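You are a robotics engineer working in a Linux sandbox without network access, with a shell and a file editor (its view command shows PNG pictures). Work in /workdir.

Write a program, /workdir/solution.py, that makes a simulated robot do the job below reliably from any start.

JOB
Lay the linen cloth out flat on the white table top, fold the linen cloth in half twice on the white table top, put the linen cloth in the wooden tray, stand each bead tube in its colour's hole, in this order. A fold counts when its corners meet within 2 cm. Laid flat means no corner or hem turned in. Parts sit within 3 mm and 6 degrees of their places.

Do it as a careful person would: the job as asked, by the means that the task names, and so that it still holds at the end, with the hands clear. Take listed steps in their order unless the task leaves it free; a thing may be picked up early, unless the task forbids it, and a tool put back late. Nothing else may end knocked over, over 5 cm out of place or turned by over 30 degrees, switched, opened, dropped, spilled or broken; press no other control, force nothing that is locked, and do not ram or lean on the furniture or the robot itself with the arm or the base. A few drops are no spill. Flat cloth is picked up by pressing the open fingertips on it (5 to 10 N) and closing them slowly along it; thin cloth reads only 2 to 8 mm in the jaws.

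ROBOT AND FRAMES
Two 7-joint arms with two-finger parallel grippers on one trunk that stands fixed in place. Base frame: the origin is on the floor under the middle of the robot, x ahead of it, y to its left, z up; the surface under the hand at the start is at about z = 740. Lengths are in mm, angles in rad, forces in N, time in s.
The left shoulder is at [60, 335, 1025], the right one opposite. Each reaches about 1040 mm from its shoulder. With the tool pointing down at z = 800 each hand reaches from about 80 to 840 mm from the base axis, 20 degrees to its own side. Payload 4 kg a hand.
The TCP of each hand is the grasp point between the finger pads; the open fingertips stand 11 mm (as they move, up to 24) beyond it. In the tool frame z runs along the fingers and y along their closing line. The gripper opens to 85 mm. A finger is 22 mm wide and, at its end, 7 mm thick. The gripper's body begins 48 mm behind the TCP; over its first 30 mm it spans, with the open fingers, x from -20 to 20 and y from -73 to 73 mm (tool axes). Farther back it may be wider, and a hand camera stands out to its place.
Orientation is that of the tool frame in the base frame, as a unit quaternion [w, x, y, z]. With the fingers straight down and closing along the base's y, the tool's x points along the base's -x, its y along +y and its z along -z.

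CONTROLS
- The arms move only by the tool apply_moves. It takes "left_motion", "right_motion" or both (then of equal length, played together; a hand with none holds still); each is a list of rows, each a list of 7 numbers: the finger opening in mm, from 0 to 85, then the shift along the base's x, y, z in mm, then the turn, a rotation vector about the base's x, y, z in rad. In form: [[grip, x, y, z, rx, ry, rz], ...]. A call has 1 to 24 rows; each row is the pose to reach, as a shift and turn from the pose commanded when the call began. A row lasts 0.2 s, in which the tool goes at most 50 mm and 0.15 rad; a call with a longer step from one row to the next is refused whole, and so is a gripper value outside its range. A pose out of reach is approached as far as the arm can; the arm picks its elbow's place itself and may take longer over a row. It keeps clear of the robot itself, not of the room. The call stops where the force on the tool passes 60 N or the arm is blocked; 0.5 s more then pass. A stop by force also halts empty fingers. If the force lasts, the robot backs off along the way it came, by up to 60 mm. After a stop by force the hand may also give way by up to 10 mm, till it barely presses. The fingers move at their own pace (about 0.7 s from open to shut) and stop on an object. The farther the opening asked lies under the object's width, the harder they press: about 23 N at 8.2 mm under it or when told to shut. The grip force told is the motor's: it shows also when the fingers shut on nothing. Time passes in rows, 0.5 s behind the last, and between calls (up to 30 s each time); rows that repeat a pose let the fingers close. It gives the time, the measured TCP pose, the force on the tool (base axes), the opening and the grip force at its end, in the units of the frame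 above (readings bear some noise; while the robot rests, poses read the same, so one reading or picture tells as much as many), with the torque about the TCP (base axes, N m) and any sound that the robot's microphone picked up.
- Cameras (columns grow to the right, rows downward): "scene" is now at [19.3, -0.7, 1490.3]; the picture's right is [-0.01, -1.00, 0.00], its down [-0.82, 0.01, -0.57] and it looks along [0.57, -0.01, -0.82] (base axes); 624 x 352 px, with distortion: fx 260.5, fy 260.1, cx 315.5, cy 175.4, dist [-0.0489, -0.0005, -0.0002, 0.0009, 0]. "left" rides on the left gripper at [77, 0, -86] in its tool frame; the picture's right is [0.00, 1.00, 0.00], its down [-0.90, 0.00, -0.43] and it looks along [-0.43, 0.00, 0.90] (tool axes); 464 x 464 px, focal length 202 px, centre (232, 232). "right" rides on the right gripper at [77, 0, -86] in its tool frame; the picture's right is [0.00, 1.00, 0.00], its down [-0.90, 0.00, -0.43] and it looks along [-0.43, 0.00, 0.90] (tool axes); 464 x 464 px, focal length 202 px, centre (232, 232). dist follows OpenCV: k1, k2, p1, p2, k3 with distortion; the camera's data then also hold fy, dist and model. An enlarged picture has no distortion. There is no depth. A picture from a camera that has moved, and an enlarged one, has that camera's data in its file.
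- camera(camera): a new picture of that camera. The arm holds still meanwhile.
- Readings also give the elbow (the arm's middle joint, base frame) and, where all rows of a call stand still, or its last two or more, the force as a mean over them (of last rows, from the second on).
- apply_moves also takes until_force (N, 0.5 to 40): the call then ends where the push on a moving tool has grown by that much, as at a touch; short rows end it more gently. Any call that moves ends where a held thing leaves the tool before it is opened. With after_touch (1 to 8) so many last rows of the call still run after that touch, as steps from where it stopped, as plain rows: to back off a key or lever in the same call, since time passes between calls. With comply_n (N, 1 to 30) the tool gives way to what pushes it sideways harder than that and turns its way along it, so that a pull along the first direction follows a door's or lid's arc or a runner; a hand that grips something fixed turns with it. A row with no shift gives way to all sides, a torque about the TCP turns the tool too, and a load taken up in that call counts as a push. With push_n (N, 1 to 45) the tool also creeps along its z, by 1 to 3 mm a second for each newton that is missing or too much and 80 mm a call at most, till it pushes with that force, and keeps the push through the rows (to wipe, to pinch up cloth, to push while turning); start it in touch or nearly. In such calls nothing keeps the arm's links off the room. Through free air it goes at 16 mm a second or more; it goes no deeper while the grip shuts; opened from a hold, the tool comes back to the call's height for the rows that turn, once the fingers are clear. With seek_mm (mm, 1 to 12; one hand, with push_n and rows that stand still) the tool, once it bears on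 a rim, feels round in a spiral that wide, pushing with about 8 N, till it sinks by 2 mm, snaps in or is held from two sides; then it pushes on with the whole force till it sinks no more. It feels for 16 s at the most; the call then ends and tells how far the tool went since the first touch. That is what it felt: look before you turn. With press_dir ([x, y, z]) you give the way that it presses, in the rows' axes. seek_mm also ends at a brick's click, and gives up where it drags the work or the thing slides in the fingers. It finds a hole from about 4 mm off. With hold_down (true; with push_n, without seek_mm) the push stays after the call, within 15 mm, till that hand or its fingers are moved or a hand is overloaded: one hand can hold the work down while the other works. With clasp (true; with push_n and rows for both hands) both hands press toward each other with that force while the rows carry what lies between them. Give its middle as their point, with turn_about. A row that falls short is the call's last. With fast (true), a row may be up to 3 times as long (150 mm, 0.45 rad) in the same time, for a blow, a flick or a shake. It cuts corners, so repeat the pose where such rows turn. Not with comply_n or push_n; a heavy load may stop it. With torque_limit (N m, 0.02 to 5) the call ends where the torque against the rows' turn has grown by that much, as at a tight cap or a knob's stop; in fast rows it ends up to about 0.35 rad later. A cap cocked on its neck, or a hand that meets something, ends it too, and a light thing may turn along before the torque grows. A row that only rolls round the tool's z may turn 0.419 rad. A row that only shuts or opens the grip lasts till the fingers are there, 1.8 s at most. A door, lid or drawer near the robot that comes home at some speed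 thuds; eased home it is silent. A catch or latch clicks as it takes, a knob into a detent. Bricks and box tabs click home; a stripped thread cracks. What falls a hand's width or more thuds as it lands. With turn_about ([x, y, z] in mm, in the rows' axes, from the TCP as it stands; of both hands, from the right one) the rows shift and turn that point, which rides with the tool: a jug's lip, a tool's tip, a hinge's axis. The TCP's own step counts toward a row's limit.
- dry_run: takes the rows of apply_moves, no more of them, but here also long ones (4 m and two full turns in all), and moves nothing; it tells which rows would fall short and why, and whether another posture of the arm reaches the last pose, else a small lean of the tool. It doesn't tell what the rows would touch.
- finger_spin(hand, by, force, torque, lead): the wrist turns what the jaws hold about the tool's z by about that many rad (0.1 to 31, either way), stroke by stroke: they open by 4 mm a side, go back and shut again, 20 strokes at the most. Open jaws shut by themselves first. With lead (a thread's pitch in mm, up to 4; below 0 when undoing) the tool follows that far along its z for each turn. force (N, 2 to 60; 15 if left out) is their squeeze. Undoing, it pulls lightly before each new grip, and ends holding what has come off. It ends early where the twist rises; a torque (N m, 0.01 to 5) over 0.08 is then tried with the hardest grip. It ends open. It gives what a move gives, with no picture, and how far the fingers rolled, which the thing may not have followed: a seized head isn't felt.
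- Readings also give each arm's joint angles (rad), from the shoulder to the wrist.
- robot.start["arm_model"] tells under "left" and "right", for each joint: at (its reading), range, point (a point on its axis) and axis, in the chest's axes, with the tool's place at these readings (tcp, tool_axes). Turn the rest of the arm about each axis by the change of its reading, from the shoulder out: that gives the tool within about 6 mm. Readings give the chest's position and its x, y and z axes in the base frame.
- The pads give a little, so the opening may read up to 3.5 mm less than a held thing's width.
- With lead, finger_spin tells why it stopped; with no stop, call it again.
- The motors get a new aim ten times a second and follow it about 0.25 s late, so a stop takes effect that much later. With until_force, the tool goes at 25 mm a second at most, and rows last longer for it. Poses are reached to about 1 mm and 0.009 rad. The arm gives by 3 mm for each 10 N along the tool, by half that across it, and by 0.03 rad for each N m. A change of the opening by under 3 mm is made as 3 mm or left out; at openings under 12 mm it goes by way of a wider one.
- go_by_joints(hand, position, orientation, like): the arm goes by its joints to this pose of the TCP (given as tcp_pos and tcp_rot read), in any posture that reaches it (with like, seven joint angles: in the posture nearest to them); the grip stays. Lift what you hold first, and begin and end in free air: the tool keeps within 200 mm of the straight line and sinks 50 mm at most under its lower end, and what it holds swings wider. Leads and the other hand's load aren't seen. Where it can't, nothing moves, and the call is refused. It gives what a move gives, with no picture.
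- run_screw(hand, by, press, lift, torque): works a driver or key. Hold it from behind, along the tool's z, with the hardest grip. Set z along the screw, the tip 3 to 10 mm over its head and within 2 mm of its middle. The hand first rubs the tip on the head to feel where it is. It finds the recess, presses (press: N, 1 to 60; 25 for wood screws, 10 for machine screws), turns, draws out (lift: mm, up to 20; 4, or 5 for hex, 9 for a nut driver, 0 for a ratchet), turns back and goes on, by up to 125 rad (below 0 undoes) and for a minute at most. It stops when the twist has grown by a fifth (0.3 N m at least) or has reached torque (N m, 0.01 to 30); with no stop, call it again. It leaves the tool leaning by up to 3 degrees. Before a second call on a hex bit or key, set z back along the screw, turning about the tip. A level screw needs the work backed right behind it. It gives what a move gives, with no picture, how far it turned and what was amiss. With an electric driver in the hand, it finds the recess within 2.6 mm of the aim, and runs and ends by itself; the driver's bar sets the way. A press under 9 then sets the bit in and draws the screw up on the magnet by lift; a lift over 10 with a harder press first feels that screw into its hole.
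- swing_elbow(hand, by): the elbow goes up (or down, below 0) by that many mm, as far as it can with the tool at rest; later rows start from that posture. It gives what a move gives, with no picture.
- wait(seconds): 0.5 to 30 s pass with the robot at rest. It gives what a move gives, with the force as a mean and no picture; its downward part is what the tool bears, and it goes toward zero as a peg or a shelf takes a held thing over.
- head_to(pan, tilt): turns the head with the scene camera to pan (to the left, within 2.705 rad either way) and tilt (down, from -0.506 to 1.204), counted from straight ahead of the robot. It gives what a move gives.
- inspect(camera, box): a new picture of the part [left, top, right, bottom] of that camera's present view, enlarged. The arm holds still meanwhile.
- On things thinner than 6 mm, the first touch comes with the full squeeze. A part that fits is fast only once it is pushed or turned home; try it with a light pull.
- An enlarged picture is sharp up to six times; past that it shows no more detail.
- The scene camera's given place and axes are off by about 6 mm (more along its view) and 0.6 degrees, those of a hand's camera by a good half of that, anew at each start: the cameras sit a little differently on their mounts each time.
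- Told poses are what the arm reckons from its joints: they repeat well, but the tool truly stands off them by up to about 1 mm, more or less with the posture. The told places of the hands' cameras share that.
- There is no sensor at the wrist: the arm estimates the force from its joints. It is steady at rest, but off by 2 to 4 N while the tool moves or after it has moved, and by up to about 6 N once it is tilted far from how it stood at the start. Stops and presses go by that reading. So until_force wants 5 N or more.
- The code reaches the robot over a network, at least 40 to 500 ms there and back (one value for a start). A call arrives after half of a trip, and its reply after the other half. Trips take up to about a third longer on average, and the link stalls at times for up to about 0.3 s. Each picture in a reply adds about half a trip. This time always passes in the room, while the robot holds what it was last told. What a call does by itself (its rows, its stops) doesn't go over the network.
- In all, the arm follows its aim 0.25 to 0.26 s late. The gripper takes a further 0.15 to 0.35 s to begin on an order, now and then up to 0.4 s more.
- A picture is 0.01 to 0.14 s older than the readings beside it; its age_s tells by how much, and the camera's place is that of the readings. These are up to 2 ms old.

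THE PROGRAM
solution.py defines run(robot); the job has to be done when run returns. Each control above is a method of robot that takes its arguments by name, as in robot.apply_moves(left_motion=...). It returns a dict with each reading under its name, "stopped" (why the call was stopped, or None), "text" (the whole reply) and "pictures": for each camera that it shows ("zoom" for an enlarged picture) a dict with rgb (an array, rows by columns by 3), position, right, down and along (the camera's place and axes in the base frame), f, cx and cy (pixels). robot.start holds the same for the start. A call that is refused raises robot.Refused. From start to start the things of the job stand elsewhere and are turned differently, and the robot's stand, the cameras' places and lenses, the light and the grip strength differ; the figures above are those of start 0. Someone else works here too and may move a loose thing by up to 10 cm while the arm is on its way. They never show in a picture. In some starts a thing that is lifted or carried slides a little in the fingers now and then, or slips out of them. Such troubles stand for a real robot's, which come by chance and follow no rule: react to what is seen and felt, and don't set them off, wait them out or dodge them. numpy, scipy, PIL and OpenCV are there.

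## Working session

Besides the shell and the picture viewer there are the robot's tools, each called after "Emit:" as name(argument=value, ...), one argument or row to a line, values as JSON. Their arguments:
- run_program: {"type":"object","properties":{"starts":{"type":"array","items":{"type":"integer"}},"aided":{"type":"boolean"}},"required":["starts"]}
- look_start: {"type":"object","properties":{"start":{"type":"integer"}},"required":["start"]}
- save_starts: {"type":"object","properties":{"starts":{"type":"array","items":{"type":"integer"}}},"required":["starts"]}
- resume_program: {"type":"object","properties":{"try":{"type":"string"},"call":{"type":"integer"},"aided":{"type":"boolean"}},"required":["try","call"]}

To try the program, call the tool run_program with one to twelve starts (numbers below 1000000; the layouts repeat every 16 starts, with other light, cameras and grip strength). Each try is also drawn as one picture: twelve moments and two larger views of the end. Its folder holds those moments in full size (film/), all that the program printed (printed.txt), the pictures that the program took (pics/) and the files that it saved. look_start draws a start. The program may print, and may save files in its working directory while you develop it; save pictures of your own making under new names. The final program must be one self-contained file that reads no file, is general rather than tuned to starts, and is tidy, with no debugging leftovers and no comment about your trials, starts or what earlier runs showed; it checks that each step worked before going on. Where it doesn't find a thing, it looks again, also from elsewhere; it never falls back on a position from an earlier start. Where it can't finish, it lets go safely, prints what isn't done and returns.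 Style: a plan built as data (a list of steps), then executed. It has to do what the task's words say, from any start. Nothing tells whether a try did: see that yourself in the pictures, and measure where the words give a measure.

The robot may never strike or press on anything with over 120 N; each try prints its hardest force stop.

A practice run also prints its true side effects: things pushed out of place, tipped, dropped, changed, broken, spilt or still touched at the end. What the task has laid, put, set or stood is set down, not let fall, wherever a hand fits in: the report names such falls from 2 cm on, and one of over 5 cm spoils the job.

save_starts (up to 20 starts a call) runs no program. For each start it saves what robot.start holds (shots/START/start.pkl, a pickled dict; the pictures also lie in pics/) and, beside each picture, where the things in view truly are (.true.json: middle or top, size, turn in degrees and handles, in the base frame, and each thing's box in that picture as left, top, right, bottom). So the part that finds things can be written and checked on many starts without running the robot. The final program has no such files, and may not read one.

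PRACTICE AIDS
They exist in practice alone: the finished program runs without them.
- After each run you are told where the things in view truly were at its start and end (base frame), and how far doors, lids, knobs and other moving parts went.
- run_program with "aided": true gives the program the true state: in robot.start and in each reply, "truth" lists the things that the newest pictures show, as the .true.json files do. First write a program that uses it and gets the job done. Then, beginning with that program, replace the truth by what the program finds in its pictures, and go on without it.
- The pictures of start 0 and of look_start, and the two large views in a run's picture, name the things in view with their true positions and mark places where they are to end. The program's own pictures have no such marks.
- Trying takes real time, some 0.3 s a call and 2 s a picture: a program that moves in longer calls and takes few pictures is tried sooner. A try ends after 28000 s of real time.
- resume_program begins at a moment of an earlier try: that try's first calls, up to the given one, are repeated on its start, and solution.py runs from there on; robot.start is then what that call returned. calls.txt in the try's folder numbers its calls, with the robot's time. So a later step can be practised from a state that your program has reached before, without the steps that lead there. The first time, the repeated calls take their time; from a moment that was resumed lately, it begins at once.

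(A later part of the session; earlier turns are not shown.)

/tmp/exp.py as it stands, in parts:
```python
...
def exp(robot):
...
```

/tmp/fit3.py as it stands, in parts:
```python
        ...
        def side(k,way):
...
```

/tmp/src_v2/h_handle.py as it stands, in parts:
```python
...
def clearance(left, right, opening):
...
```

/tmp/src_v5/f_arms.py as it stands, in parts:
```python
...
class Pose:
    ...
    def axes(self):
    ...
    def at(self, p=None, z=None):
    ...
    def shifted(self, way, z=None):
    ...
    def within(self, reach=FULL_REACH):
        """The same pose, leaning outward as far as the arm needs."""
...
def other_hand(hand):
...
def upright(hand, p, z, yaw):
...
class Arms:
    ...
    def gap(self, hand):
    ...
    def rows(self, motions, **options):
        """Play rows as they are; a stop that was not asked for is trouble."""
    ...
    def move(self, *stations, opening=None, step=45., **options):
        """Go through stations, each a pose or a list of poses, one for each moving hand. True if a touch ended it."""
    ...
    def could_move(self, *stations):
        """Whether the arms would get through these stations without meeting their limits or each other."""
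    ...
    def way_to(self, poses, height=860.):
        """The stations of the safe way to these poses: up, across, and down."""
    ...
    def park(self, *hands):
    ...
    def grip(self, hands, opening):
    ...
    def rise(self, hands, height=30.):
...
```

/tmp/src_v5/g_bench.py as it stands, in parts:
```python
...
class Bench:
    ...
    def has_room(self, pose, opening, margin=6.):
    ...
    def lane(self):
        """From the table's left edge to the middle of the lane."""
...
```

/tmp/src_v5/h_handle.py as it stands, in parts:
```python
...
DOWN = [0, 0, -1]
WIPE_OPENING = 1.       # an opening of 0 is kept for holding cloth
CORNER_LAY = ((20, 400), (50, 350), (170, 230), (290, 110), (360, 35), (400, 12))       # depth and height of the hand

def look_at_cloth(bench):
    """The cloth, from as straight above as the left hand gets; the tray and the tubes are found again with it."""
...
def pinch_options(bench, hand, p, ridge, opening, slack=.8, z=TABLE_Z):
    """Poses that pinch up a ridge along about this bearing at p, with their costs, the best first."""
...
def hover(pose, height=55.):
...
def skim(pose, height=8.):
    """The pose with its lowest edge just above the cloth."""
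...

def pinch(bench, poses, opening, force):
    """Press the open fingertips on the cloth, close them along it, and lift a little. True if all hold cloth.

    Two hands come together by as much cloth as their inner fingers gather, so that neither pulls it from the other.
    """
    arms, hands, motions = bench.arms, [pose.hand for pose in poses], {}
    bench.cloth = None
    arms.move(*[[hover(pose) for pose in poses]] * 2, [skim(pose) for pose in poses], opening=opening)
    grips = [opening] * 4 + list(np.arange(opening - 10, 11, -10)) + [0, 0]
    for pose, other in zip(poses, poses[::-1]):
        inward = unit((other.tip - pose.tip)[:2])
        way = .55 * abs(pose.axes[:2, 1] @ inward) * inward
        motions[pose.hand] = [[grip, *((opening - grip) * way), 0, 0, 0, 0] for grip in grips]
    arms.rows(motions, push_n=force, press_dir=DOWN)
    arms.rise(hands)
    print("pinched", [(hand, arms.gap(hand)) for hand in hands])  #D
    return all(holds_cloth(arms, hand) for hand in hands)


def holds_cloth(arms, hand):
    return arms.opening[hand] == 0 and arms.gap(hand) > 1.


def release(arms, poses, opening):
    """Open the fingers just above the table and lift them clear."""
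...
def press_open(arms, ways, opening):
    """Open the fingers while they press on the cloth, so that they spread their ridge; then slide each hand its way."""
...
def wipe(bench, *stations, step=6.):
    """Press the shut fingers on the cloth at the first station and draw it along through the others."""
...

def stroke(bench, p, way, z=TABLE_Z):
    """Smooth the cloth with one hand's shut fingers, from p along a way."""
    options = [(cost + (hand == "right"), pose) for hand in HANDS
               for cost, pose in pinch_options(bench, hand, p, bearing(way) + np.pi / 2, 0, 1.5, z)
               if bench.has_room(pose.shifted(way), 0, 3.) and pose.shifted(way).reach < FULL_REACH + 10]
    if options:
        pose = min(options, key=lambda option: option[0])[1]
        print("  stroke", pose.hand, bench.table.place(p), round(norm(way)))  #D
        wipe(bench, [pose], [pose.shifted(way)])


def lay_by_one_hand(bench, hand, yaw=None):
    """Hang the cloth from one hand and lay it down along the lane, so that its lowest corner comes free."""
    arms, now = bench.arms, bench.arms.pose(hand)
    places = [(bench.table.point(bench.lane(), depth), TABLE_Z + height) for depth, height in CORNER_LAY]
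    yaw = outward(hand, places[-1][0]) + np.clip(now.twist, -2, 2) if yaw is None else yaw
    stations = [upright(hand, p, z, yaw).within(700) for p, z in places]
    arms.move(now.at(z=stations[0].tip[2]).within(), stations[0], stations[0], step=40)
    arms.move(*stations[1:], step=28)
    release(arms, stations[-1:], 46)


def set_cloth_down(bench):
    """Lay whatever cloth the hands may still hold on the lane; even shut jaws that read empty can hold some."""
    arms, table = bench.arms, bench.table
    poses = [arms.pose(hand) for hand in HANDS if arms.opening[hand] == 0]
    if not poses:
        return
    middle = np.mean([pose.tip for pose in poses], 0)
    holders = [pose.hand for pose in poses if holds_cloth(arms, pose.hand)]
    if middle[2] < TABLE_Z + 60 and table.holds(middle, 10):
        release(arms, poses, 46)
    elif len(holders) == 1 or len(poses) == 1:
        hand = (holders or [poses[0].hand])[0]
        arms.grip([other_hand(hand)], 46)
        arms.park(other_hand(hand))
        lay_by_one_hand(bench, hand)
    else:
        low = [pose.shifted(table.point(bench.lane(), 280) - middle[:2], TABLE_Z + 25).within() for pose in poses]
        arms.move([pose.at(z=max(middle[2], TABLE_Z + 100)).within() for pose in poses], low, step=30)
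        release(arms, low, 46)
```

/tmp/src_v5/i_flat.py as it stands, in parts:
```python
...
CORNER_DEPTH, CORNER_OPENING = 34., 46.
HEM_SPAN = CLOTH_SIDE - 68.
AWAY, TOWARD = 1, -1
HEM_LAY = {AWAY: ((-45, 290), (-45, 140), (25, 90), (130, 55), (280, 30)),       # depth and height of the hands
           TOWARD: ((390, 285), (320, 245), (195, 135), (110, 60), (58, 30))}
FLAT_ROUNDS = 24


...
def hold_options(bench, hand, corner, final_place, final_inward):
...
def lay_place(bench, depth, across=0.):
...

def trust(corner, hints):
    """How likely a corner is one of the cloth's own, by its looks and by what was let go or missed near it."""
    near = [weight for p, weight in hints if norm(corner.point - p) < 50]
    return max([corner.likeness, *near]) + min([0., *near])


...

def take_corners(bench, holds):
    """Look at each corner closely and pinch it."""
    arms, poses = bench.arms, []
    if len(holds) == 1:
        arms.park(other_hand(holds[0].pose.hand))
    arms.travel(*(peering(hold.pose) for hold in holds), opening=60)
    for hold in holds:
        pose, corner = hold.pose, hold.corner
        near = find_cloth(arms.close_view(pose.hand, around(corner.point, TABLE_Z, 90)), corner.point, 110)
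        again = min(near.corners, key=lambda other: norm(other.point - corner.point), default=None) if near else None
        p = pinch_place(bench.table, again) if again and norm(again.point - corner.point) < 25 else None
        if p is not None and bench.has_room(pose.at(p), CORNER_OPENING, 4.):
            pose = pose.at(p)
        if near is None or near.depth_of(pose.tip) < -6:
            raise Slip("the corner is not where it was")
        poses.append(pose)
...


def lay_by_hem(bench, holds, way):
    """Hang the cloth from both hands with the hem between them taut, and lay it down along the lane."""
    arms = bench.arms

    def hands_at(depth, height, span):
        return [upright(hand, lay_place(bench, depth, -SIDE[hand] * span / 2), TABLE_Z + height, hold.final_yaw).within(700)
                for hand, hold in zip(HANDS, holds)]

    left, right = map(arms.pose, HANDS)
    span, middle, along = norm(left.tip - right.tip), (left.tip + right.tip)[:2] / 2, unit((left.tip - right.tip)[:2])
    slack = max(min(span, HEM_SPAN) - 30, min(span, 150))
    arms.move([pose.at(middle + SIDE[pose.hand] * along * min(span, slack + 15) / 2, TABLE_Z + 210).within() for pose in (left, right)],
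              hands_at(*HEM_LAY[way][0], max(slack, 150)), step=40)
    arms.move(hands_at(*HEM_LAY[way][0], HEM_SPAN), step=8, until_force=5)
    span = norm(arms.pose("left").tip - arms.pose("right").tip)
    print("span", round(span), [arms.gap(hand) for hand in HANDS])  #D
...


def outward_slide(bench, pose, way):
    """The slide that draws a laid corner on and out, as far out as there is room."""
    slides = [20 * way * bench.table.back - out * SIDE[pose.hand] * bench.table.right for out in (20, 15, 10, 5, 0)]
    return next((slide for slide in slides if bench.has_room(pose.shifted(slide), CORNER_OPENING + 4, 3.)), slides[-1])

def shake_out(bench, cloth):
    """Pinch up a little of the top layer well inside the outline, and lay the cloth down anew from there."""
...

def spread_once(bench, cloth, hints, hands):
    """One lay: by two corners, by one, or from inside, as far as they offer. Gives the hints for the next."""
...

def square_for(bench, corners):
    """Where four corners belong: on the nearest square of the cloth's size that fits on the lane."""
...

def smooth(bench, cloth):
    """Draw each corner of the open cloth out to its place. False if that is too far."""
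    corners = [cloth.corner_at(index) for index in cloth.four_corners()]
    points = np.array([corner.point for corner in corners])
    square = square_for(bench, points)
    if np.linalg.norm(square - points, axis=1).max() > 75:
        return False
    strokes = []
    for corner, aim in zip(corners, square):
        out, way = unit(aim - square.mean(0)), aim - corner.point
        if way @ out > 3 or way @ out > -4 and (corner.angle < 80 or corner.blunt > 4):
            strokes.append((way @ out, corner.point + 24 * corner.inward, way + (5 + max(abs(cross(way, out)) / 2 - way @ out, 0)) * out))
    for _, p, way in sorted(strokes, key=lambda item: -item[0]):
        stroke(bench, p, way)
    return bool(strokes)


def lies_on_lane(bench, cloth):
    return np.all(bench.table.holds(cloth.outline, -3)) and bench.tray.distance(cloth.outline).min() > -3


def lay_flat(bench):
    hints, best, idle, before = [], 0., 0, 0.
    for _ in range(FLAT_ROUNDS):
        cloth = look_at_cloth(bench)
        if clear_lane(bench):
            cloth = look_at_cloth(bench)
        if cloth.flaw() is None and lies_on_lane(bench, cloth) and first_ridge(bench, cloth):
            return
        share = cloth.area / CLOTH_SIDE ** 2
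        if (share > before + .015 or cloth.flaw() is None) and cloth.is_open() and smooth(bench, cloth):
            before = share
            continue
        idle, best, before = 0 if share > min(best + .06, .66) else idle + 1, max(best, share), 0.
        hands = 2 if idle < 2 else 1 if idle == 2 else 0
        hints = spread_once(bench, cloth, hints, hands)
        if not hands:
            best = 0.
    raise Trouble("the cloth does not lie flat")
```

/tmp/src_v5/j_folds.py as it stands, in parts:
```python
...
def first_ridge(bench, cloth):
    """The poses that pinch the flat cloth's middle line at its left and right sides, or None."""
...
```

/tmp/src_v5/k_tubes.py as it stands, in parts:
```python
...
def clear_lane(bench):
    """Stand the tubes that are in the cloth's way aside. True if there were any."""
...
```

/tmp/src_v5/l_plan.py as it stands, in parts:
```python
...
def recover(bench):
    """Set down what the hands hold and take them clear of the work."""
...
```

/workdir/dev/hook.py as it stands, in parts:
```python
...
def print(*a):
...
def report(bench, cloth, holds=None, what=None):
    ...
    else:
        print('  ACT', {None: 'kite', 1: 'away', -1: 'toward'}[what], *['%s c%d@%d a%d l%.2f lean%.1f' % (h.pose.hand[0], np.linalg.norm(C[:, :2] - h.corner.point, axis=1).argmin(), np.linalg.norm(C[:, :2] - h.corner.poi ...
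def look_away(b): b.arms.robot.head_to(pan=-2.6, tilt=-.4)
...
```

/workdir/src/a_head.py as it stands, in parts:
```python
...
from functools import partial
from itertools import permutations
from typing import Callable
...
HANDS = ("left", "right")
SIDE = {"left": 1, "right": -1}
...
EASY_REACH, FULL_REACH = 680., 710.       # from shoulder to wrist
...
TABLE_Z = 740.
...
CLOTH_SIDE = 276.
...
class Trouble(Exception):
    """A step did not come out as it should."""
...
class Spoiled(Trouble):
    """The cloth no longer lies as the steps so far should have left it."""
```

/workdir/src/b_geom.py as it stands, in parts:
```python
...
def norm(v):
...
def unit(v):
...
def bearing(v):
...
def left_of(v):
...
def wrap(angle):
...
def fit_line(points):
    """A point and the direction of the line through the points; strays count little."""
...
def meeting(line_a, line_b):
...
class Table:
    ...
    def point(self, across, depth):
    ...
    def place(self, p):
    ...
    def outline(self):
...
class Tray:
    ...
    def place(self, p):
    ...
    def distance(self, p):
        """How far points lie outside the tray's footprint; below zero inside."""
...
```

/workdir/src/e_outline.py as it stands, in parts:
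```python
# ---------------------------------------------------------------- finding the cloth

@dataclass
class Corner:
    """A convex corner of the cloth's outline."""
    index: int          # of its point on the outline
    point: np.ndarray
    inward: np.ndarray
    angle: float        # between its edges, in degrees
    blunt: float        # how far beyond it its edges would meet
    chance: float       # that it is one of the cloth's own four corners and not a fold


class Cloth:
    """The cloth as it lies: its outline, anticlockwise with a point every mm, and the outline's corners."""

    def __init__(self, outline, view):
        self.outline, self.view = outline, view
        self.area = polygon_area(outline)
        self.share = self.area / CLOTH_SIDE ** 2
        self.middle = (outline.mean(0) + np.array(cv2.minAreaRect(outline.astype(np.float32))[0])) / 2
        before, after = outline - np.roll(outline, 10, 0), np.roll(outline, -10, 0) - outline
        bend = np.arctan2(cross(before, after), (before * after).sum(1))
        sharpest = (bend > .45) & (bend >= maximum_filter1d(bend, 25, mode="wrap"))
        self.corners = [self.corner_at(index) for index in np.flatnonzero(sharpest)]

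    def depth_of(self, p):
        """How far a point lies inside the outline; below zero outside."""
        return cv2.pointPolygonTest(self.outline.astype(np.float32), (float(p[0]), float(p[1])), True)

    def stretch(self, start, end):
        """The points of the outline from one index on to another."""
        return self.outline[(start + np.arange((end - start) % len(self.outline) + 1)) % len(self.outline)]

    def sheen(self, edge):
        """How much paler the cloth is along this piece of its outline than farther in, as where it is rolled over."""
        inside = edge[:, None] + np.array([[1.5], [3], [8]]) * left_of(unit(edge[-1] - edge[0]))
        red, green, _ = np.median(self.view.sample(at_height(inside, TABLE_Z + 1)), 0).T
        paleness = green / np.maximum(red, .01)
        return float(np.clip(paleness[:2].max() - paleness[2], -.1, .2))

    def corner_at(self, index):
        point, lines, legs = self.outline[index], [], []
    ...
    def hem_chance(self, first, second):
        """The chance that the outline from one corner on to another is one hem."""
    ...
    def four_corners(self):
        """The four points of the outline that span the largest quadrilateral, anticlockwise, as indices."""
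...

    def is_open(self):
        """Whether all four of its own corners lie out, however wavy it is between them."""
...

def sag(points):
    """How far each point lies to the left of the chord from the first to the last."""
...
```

View /tmp/a.png

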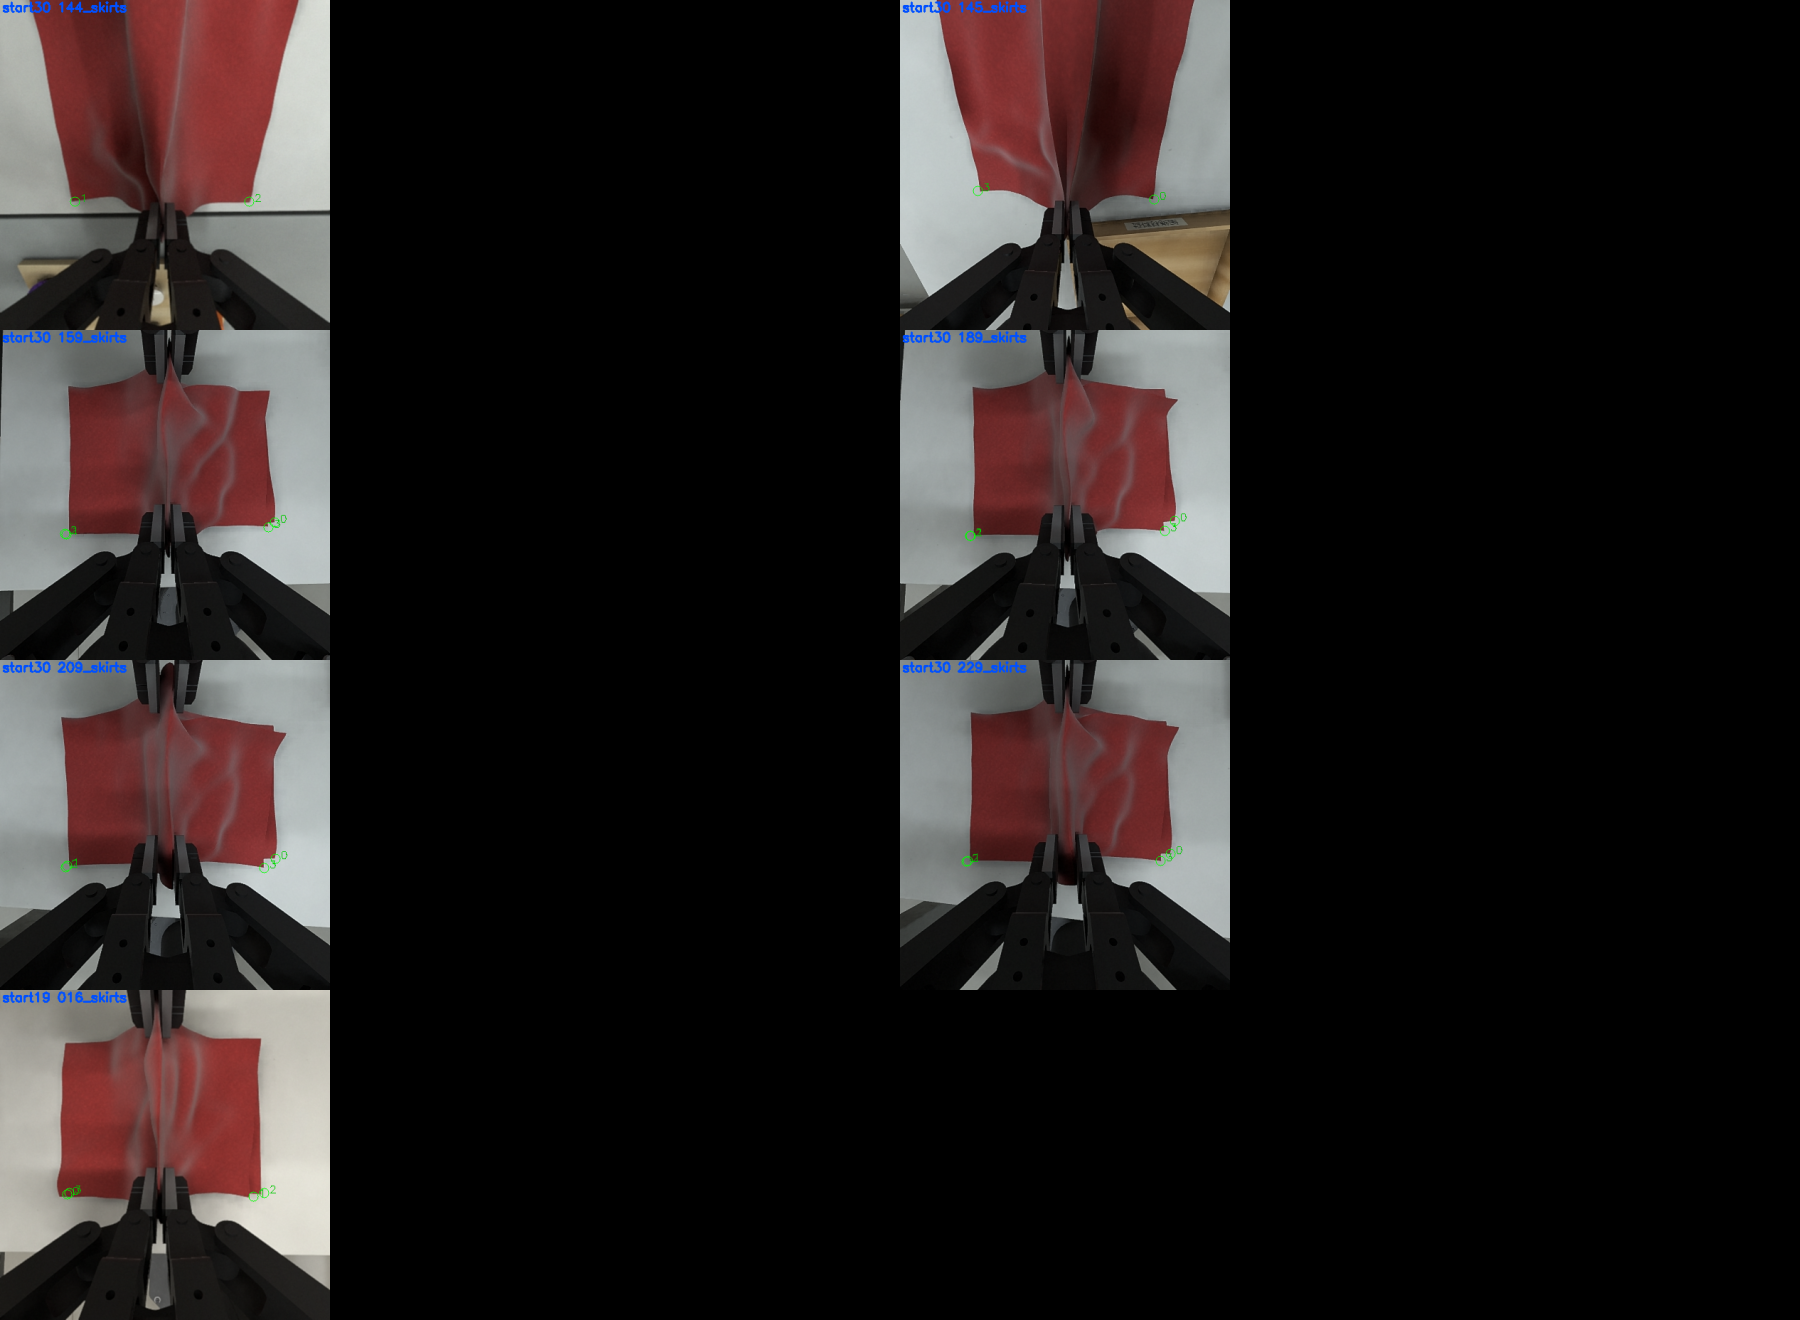

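```bash
cd /workdir; python3 - <<'E'
p='/workdir/src/e_outline.py'; s=open(p).read()
a=s.index('    def is_open'); b=s.index('def sag(')
s=s[:a]+'''    def sides(self):
        """The outline in four pieces, each from one of its four corners to the next."""
        picks = self.four_corners()
        return [self.stretch(picks[k], picks[(k + 1) % 4]) for k in range(4)]

    def is_open(self, least_side):
        """Whether all four of its own corners seem to lie out, however wavy it is between them."""
        return self.share > OPEN_SHARE and all(least_side < len(side) < CLOTH_SIDE + 40 for side in self.sides()) \\
            and all(corner.chance > .1 and corner.angle < 120 for corner in map(self.corner_at, self.four_corners()))

    def frame(self, way):
        """The corners that bound it, facing this way: near left, near right, far right, far left."""
        sides = self.sides()
        if min(map(len, sides)) < 30:
            raise Spoiled("the cloth does not show four sides")
        lines = [fit_line(side[len(side) // 12:-len(side) // 12]) for side in sides]
        near, corners = int(np.argmax([left_of(direction) @ way for _, direction in lines])), []
        for k in range(near, near + 4):
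            before, after = lines[(k - 1) % 4], lines[k % 4]
            rough, outward = meeting(before, after), np.array([-left_of(before[1]), -left_of(after[1])])
            offsets = self.outline - rough
            distances = np.linalg.norm(offsets, axis=1)
            corners.append(rough + (offsets[distances < distances.min() + 20] @ outward.T).max(0) @ outward)
        return np.array(corners)

    def flaw(self, leeway=1.):
        """What keeps it from lying flat, or None."""
        picks = self.four_corners()
        points = self.outline[picks]
        sides = np.linalg.norm(points - np.roll(points, 1, 0), axis=1)
        diagonals = np.linalg.norm(points[:2] - points[2:], axis=1)
        if self.share < 1 - .065 * leeway or sides.min() < CLOTH_SIDE - 17 * leeway or np.ptp(diagonals) > 14 * leeway:
            return "it is not spread out"
        if max(np.abs(sag(side)).max() for side in self.sides()) > 13 * leeway:
            return "a hem is turned in"
        if any(corner.blunt > 5 or not 70 < corner.angle < 108 for corner in map(self.corner_at, picks)):
            return "a corner is turned in"
        return None


'''+s[b:]
s=s.replace('''# ---------------------------------------------------------------- finding the cloth

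''','''# ---------------------------------------------------------------- finding the cloth

OPEN_SHARE = .74        # of its full area, from which on the cloth counts as mostly open


''')
s=s.replace("rough, outward = meeting","rough, normals = meeting").replace("@ outward.T).max(0) @ outward)","@ normals.T).max(0) @ normals)")
open(p,'w').write(s)

p='/workdir/src/h_handle.py'; s=open(p).read()
s=s.replace("CORNER_LAY = ((20, 400), (50, 350), (170, 230), (290, 110), (360, 35), (400, 12))","CORNER_LAY = ((60, 400), (80, 350), (185, 230), (295, 110), (360, 35), (400, 12))")
a=s.index('def pinch(bench'); b=s.index('def holds_cloth')
s=s[:a]+'''def pinch(bench, poses, opening, force, crest=None):
    """Press the open fingertips on the cloth, close them along it, and lift a little. True if all hold cloth.

    With crest, they first close part way from that smaller opening, so that the cloth buckles in a single ridge.
    """
    arms, hands = bench.arms, [pose.hand for pose in poses]
    bench.cloth = None
    arms.move(*[[hover(pose) for pose in poses]] * 2, [skim(pose) for pose in poses], opening=crest or opening)
    if crest:
        gather(arms, poses, [crest] * 4 + [*np.arange(crest - 8, 12, -8), 12], force)
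        arms.rise(hands, 14)
        arms.move(*[[skim(pose) for pose in poses]] * 4, opening=opening)
    gather(arms, poses, [opening] * 4 + [*np.arange(opening - 10, 9, -10), 0, 0], force)
    arms.rise(hands)
    print("pinched", [(hand, arms.gap(hand)) for hand in hands])  #D
    return all(holds_cloth(arms, hand) for hand in hands)


def gather(arms, poses, grips, force):
    """Close the pressing fingers; two hands come together by as much cloth as their inner fingers take up."""
    motions = {}
    for pose, other in zip(poses, poses[::-1]):
        inward = unit((other.tip - pose.tip)[:2])
        way = .55 * abs(pose.axes[:2, 1] @ inward) * inward
        motions[pose.hand] = [[grip, *((grips[0] - grip) * way), 0, 0, 0, 0] for grip in grips]
    arms.rows(motions, push_n=force, press_dir=DOWN)


'''+s[b:]
a=s.index('def stroke('); b=s.index('def lay_by_one_hand')
s=s[:a]+'''def stroke(bench, *strokes):
    """Smooth the cloth with shut fingers, each stroke from a place along a way; two at once if both hands get there."""
    def best_pose(hand, p, way):
        return next(((cost + .3 * (hand == "right"), pose)
                     for cost, pose in pinch_options(bench, hand, p, bearing(way) + np.pi / 2, 0, 1.5)
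                     if bench.has_room(pose.shifted(way), 0, 3.) and pose.shifted(way).reach < FULL_REACH + 10), (np.inf, None))

    plans = [[best_pose(hand, *one) for hand, one in zip(hands, strokes)] for hands in permutations(HANDS, len(strokes))]
    for plan in sorted(plans, key=lambda plan: sum(cost for cost, _ in plan)):
        starts = [pose for _, pose in plan if pose]
        ends = [pose.shifted(way) for pose, (_, way) in zip(starts, strokes)]
        if len(starts) == len(strokes) and (len(starts) == 1 or bench.arms.could_move(*bench.arms.way_to(starts), ends)):
            print("  stroke", [(pose.hand, bench.table.place(pose.tip), round(norm(way))) for pose, (_, way) in zip(starts, strokes)])  #D
            return wipe(bench, starts, ends)
    for one in strokes if len(strokes) > 1 else ():
        stroke(bench, one)


'''+s[b:]
a=s.index('def set_cloth_down')
s=s[:a]+'''def lay_by_both_hands(bench):
    arms = bench.arms
    poses = [arms.pose(hand) for hand in HANDS]
    middle = np.mean([pose.tip for pose in poses], 0)
    low = [pose.shifted(bench.table.point(bench.lane(), 280) - middle[:2], TABLE_Z + 25).within() for pose in poses]
    arms.move([pose.at(z=max(middle[2], TABLE_Z + 100)).within() for pose in poses], low, step=30)
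    release(arms, low, 46)


def set_cloth_down(bench):
    """Lay whatever cloth the hands may still hold on the lane; even shut jaws that read empty can hold some."""
    arms = bench.arms
    poses = [arms.pose(hand) for hand in HANDS if arms.opening[hand] == 0]
    if not poses:
        return
    if all(pose.tip[2] < TABLE_Z + 60 and bench.table.holds(pose.tip, -10) for pose in poses):
        release(arms, [pose.at(z=min(pose.tip[2], TABLE_Z + 18)) for pose in poses], 46)
        return
    if len(poses) == 2 and holds_cloth(arms, "left") == holds_cloth(arms, "right"):
        try:
            lay_by_both_hands(bench)
            return
        except Trouble as trouble:
            print(f"Laying the cloth down by one hand, since {trouble}.")
    hand = max((pose.hand for pose in poses), key=partial(holds_cloth, arms))
    arms.grip([other_hand(hand)], 46)
    arms.park(other_hand(hand))
    lay_by_one_hand(bench, hand)


'''
open(p,'w').write(s)

p='/workdir/src/i_flat.py'; s=open(p).read()
s=s.replace('''HEM_LAY = {AWAY: ((-45, 290), (-45, 140), (25, 90), (130, 55), (280, 30)),       # depth and height of the hands
           TOWARD: ((390, 285), (320, 245), (195, 135), (110, 60), (58, 30))}
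FLAT_ROUNDS = 24
''','''HEM_LAY = {AWAY: ((-45, 290), (-45, 140), (25, 90), (130, 55), (290, 34)),       # depth and height of the hands
           TOWARD: ((390, 285), (320, 245), (195, 135), (110, 60), (40, 34))}
LANDING = 20.           # the hands come down backward by this much, so that the corners' tips trail outward
FLAT_ROUNDS = 22
''')
a=s.index('def trust('); b=s.index('def take_corners')
s=s[:a]+'''@dataclass
class Notes:
    """Where the last lay let go of the cloth, and where pinches have failed since."""
    laid: tuple = ()
    missed: tuple = ()

    def weight(self, corners, repeat):
        """How much corners are worth trying; those that were laid last count by the given share."""
        misses = sum(norm(corner.point - p) < 30 for corner in corners for p in self.missed)
        again = all(any(norm(corner.point - p) < 55 for p in self.laid) for corner in corners)
        return .45 ** misses * (repeat if again else 1)


def hem_hands(bench, holds, depth, height, span):
    return [upright(hand, lay_place(bench, depth, -SIDE[hand] * span / 2), TABLE_Z + height, hold.final_yaw).within(700)
            for hand, hold in zip(HANDS, holds)]


def hem_lift(bench, holds, poses, way):
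    """The stations that take a pinched hem up, slack, to where its lay begins."""
    left, right = poses
    span, middle, along = norm(left.tip - right.tip), (left.tip + right.tip)[:2] / 2, unit((left.tip - right.tip)[:2])
    slack = max(min(span, HEM_SPAN) - 30, min(span, 150))
    return [[pose.at(middle + SIDE[pose.hand] * along * min(span, slack + 15) / 2, TABLE_Z + 210).within() for pose in poses],
            hem_hands(bench, holds, *HEM_LAY[way][0], max(slack, 150))]


def hem_holds(bench, corners, way):
    """The ways in which the left and the right hand can take these corners, with their costs, the best first."""
    table, depth = bench.table, HEM_LAY[way][-1][0]
    lefts, rights = (hold_options(bench, hand, corner, lay_place(bench, depth, -SIDE[hand] * HEM_SPAN / 2),
                                  SIDE[hand] * table.right - way * table.back) for hand, corner in zip(HANDS, corners))
    options = sorted(((a + b, [left, right]) for a, left in lefts for b, right in rights), key=lambda option: option[0])
    return list(islice((option for option in options if clearance(option[1][0].pose, option[1][1].pose, 60) > 25), 0, 13, 6))


def choose_pair(bench, cloth, notes):
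    """The two corners that most likely end a hem and that the hands can take, with the way to lay them.

    On a heap any two outlying corners help. On an open cloth only sure ones do: a pinch would set a fold there for good.
    """
    arms, choices, heaped = bench.arms, [], cloth.share < OPEN_SHARE
    pairs = [(cloth.hem_chance(*pair), *pair) for pair in permutations(cloth.corners, 2) if 130 < norm(pair[1].point - pair[0].point) < 335]
    for chance, first, second in sorted((pair for pair in pairs if pair[0] > 0), key=lambda pair: -pair[0])[:12]:
        hem = second.point - first.point
        gain = (chance + heaped * .08 * min(norm(hem) / 260, 1) ** 2) * notes.weight((first, second), .4 if heaped else .75)
        for way, corners, ease in ((AWAY, (second, first), 1.), (TOWARD, (first, second), .7)):
            swing = abs(wrap(bearing(way * bench.table.back) - bearing(-left_of(hem))))
            for cost, holds in hem_holds(bench, corners, way) if swing < 2.15 else ():
                choices.append((gain * ease * np.exp(-.06 * (swing + cost)) - (not heaped) * (1 - chance), chance, holds, way))
    for value, chance, holds, way in sorted(choices, key=lambda choice: -choice[0])[:12]:
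        poses = [hold.pose for hold in holds]
        if (heaped or chance > .3) and arms.could_move(*arms.way_to([*map(peering, poses)]), [*map(skim, poses)], *hem_lift(bench, holds, poses, way)):
            print("  choice %.2f %.2f" % (value, chance), "best", np.round(sorted(pair[0] for pair in pairs)[-3:], 2).tolist())  #D
            return holds, way
    return None


def choose_corner(bench, cloth, notes):
    """The corner that is most likely one of the cloth's own and that a hand can take."""
    options = []
    for corner in cloth.corners + [cloth.corner_at(index) for index in cloth.four_corners()]:
        gain = (corner.chance + .1) * notes.weight([corner], .7)
        for hand in HANDS:
            options += [(gain * np.exp(-.15 * cost - .1 * (hand == "right")), hold) for cost, hold
                        in hold_options(bench, hand, corner, lay_place(bench, CORNER_LAY[-1][0]), -bench.table.back)]
    return max(options, key=lambda option: option[0], default=(0, None))[1]


'''+s[b:]
a=s.index('def lay_by_hem('); b=s.index('def outward_slide')
s=s[:a]+'''def lay_by_hem(bench, holds, way):
    """Hang the cloth from both hands with the hem between them taut, and lay it down along the lane."""
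    arms, hands_at = bench.arms, partial(hem_hands, bench, holds)
    arms.move(*hem_lift(bench, holds, [arms.pose(hand) for hand in HANDS], way), step=40)
    arms.move(hands_at(*HEM_LAY[way][0], HEM_SPAN), step=8, until_force=5)
    span = norm(arms.pose("left").tip - arms.pose("right").tip)
    print("span", round(span), [arms.gap(hand) for hand in HANDS])  #D
    arms.move(*(hands_at(depth, height, span) for depth, height in HEM_LAY[way][1:]), step=25)
    end = HEM_LAY[way][-1][0]
    landed = hands_at(end - way * LANDING, 0, span - 18)
    arms.move(hands_at(end, 22, span), [skim(pose, 4.) for pose in landed], step=14)
    press_open(arms, {pose.hand: outward_slide(bench, pose, way) for pose in landed}, CORNER_OPENING + 4)


'''+s[b:]
s=s.replace("slides = [20 * way * bench.table.back","slides = [(LANDING + 6) * way * bench.table.back")
a=s.index('def spread_once('); b=s.index('def square_for')
s=s[:a]+'''def spread_once(bench, cloth, notes, hands):
    """One lay: by two corners, by one, or from inside, as far as they offer. Gives the notes for the next."""
    arms = bench.arms
    pair = choose_pair(bench, cloth, notes) if hands > 1 else None
    holds = pair[0] if pair else [choose_corner(bench, cloth, notes) if hands else None]
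    try:
        if holds[0] is None:
            shake_out(bench, cloth)
            return Notes()
        report(bench, cloth, holds, pair and pair[1])  #D
        take_corners(bench, holds)
        if pair:
            lay_by_hem(bench, *pair)
        else:
            lay_by_one_hand(bench, holds[0].pose.hand, holds[0].final_yaw)
    except Trouble as trouble:
        print("TROUBLE", trouble)  #D
        missed = tuple(hold.corner.point for hold in holds if hold and not holds_cloth(arms, hold.pose.hand))
        recover(bench)
        return replace(notes, missed=notes.missed + missed)
    return Notes(tuple(arms.pose(hold.pose.hand).tip[:2] for hold in holds))


'''+s[b:]
a=s.index('def smooth(')
s=s[:a]+'''def smooth(bench, cloth):
    """Draw the corners of the open cloth out to their places, two opposite ones at a time. False if that is too far."""
    corners = [cloth.corner_at(index) for index in cloth.four_corners()]
    points = np.array([corner.point for corner in corners])
    square = square_for(bench, points)
    if np.linalg.norm(square - points, axis=1).max() > 75:
        return False
    starts = [corner.point + 26 * corner.inward for corner in corners]
    strokes = [(start, aim - 23 * unit(aim - square.mean(0)) - start) for start, aim in zip(starts, square)]
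    for k in np.argsort(np.linalg.norm(points[:2] - points[2:], axis=1)):
        stroke(bench, strokes[k], strokes[k + 2])
    return True


def lies_on_lane(bench, cloth):
    return np.all(bench.table.holds(cloth.outline, -3)) and bench.tray.distance(cloth.outline).min() > -3


def lay_flat(bench):
    notes, best, idle, smoothed = Notes(), 0., 0, 0.
    for _ in range(FLAT_ROUNDS):
        cloth = look_at_cloth(bench)
        if clear_lane(bench):
            cloth = look_at_cloth(bench)
        if cloth.flaw(1 if smoothed else .7) is None and lies_on_lane(bench, cloth) and first_ridge(bench, cloth):
            return
        if cloth.share > smoothed + .012 and cloth.is_open(248 if idle < 2 else 228) and smooth(bench, cloth):
            smoothed = cloth.share
            continue
        idle, best, smoothed = 0 if cloth.share > best + .05 else idle + 1, max(best, cloth.share), 0.
        patience = 3 if cloth.share < OPEN_SHARE else 7
        hands = 2 if idle < patience else 1 if bench.setbacks["fresh start"] % 3 < 2 else 0
        notes = spread_once(bench, cloth, notes, hands)
        if hands < 2:
            bench.setbacks["fresh start"] += 1
            best = 0.
    raise Trouble("the cloth does not lie flat")


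'''
open(p,'w').write(s)
p='/workdir/src/a_head.py'; s=open(p).read(); s=s.replace("import permutations","import islice, permutations"); open(p,'w').write(s)
E
sed -i 's/h.corner.likeness/h.corner.chance/' dev/hook.py
```

```text
(no output)
```

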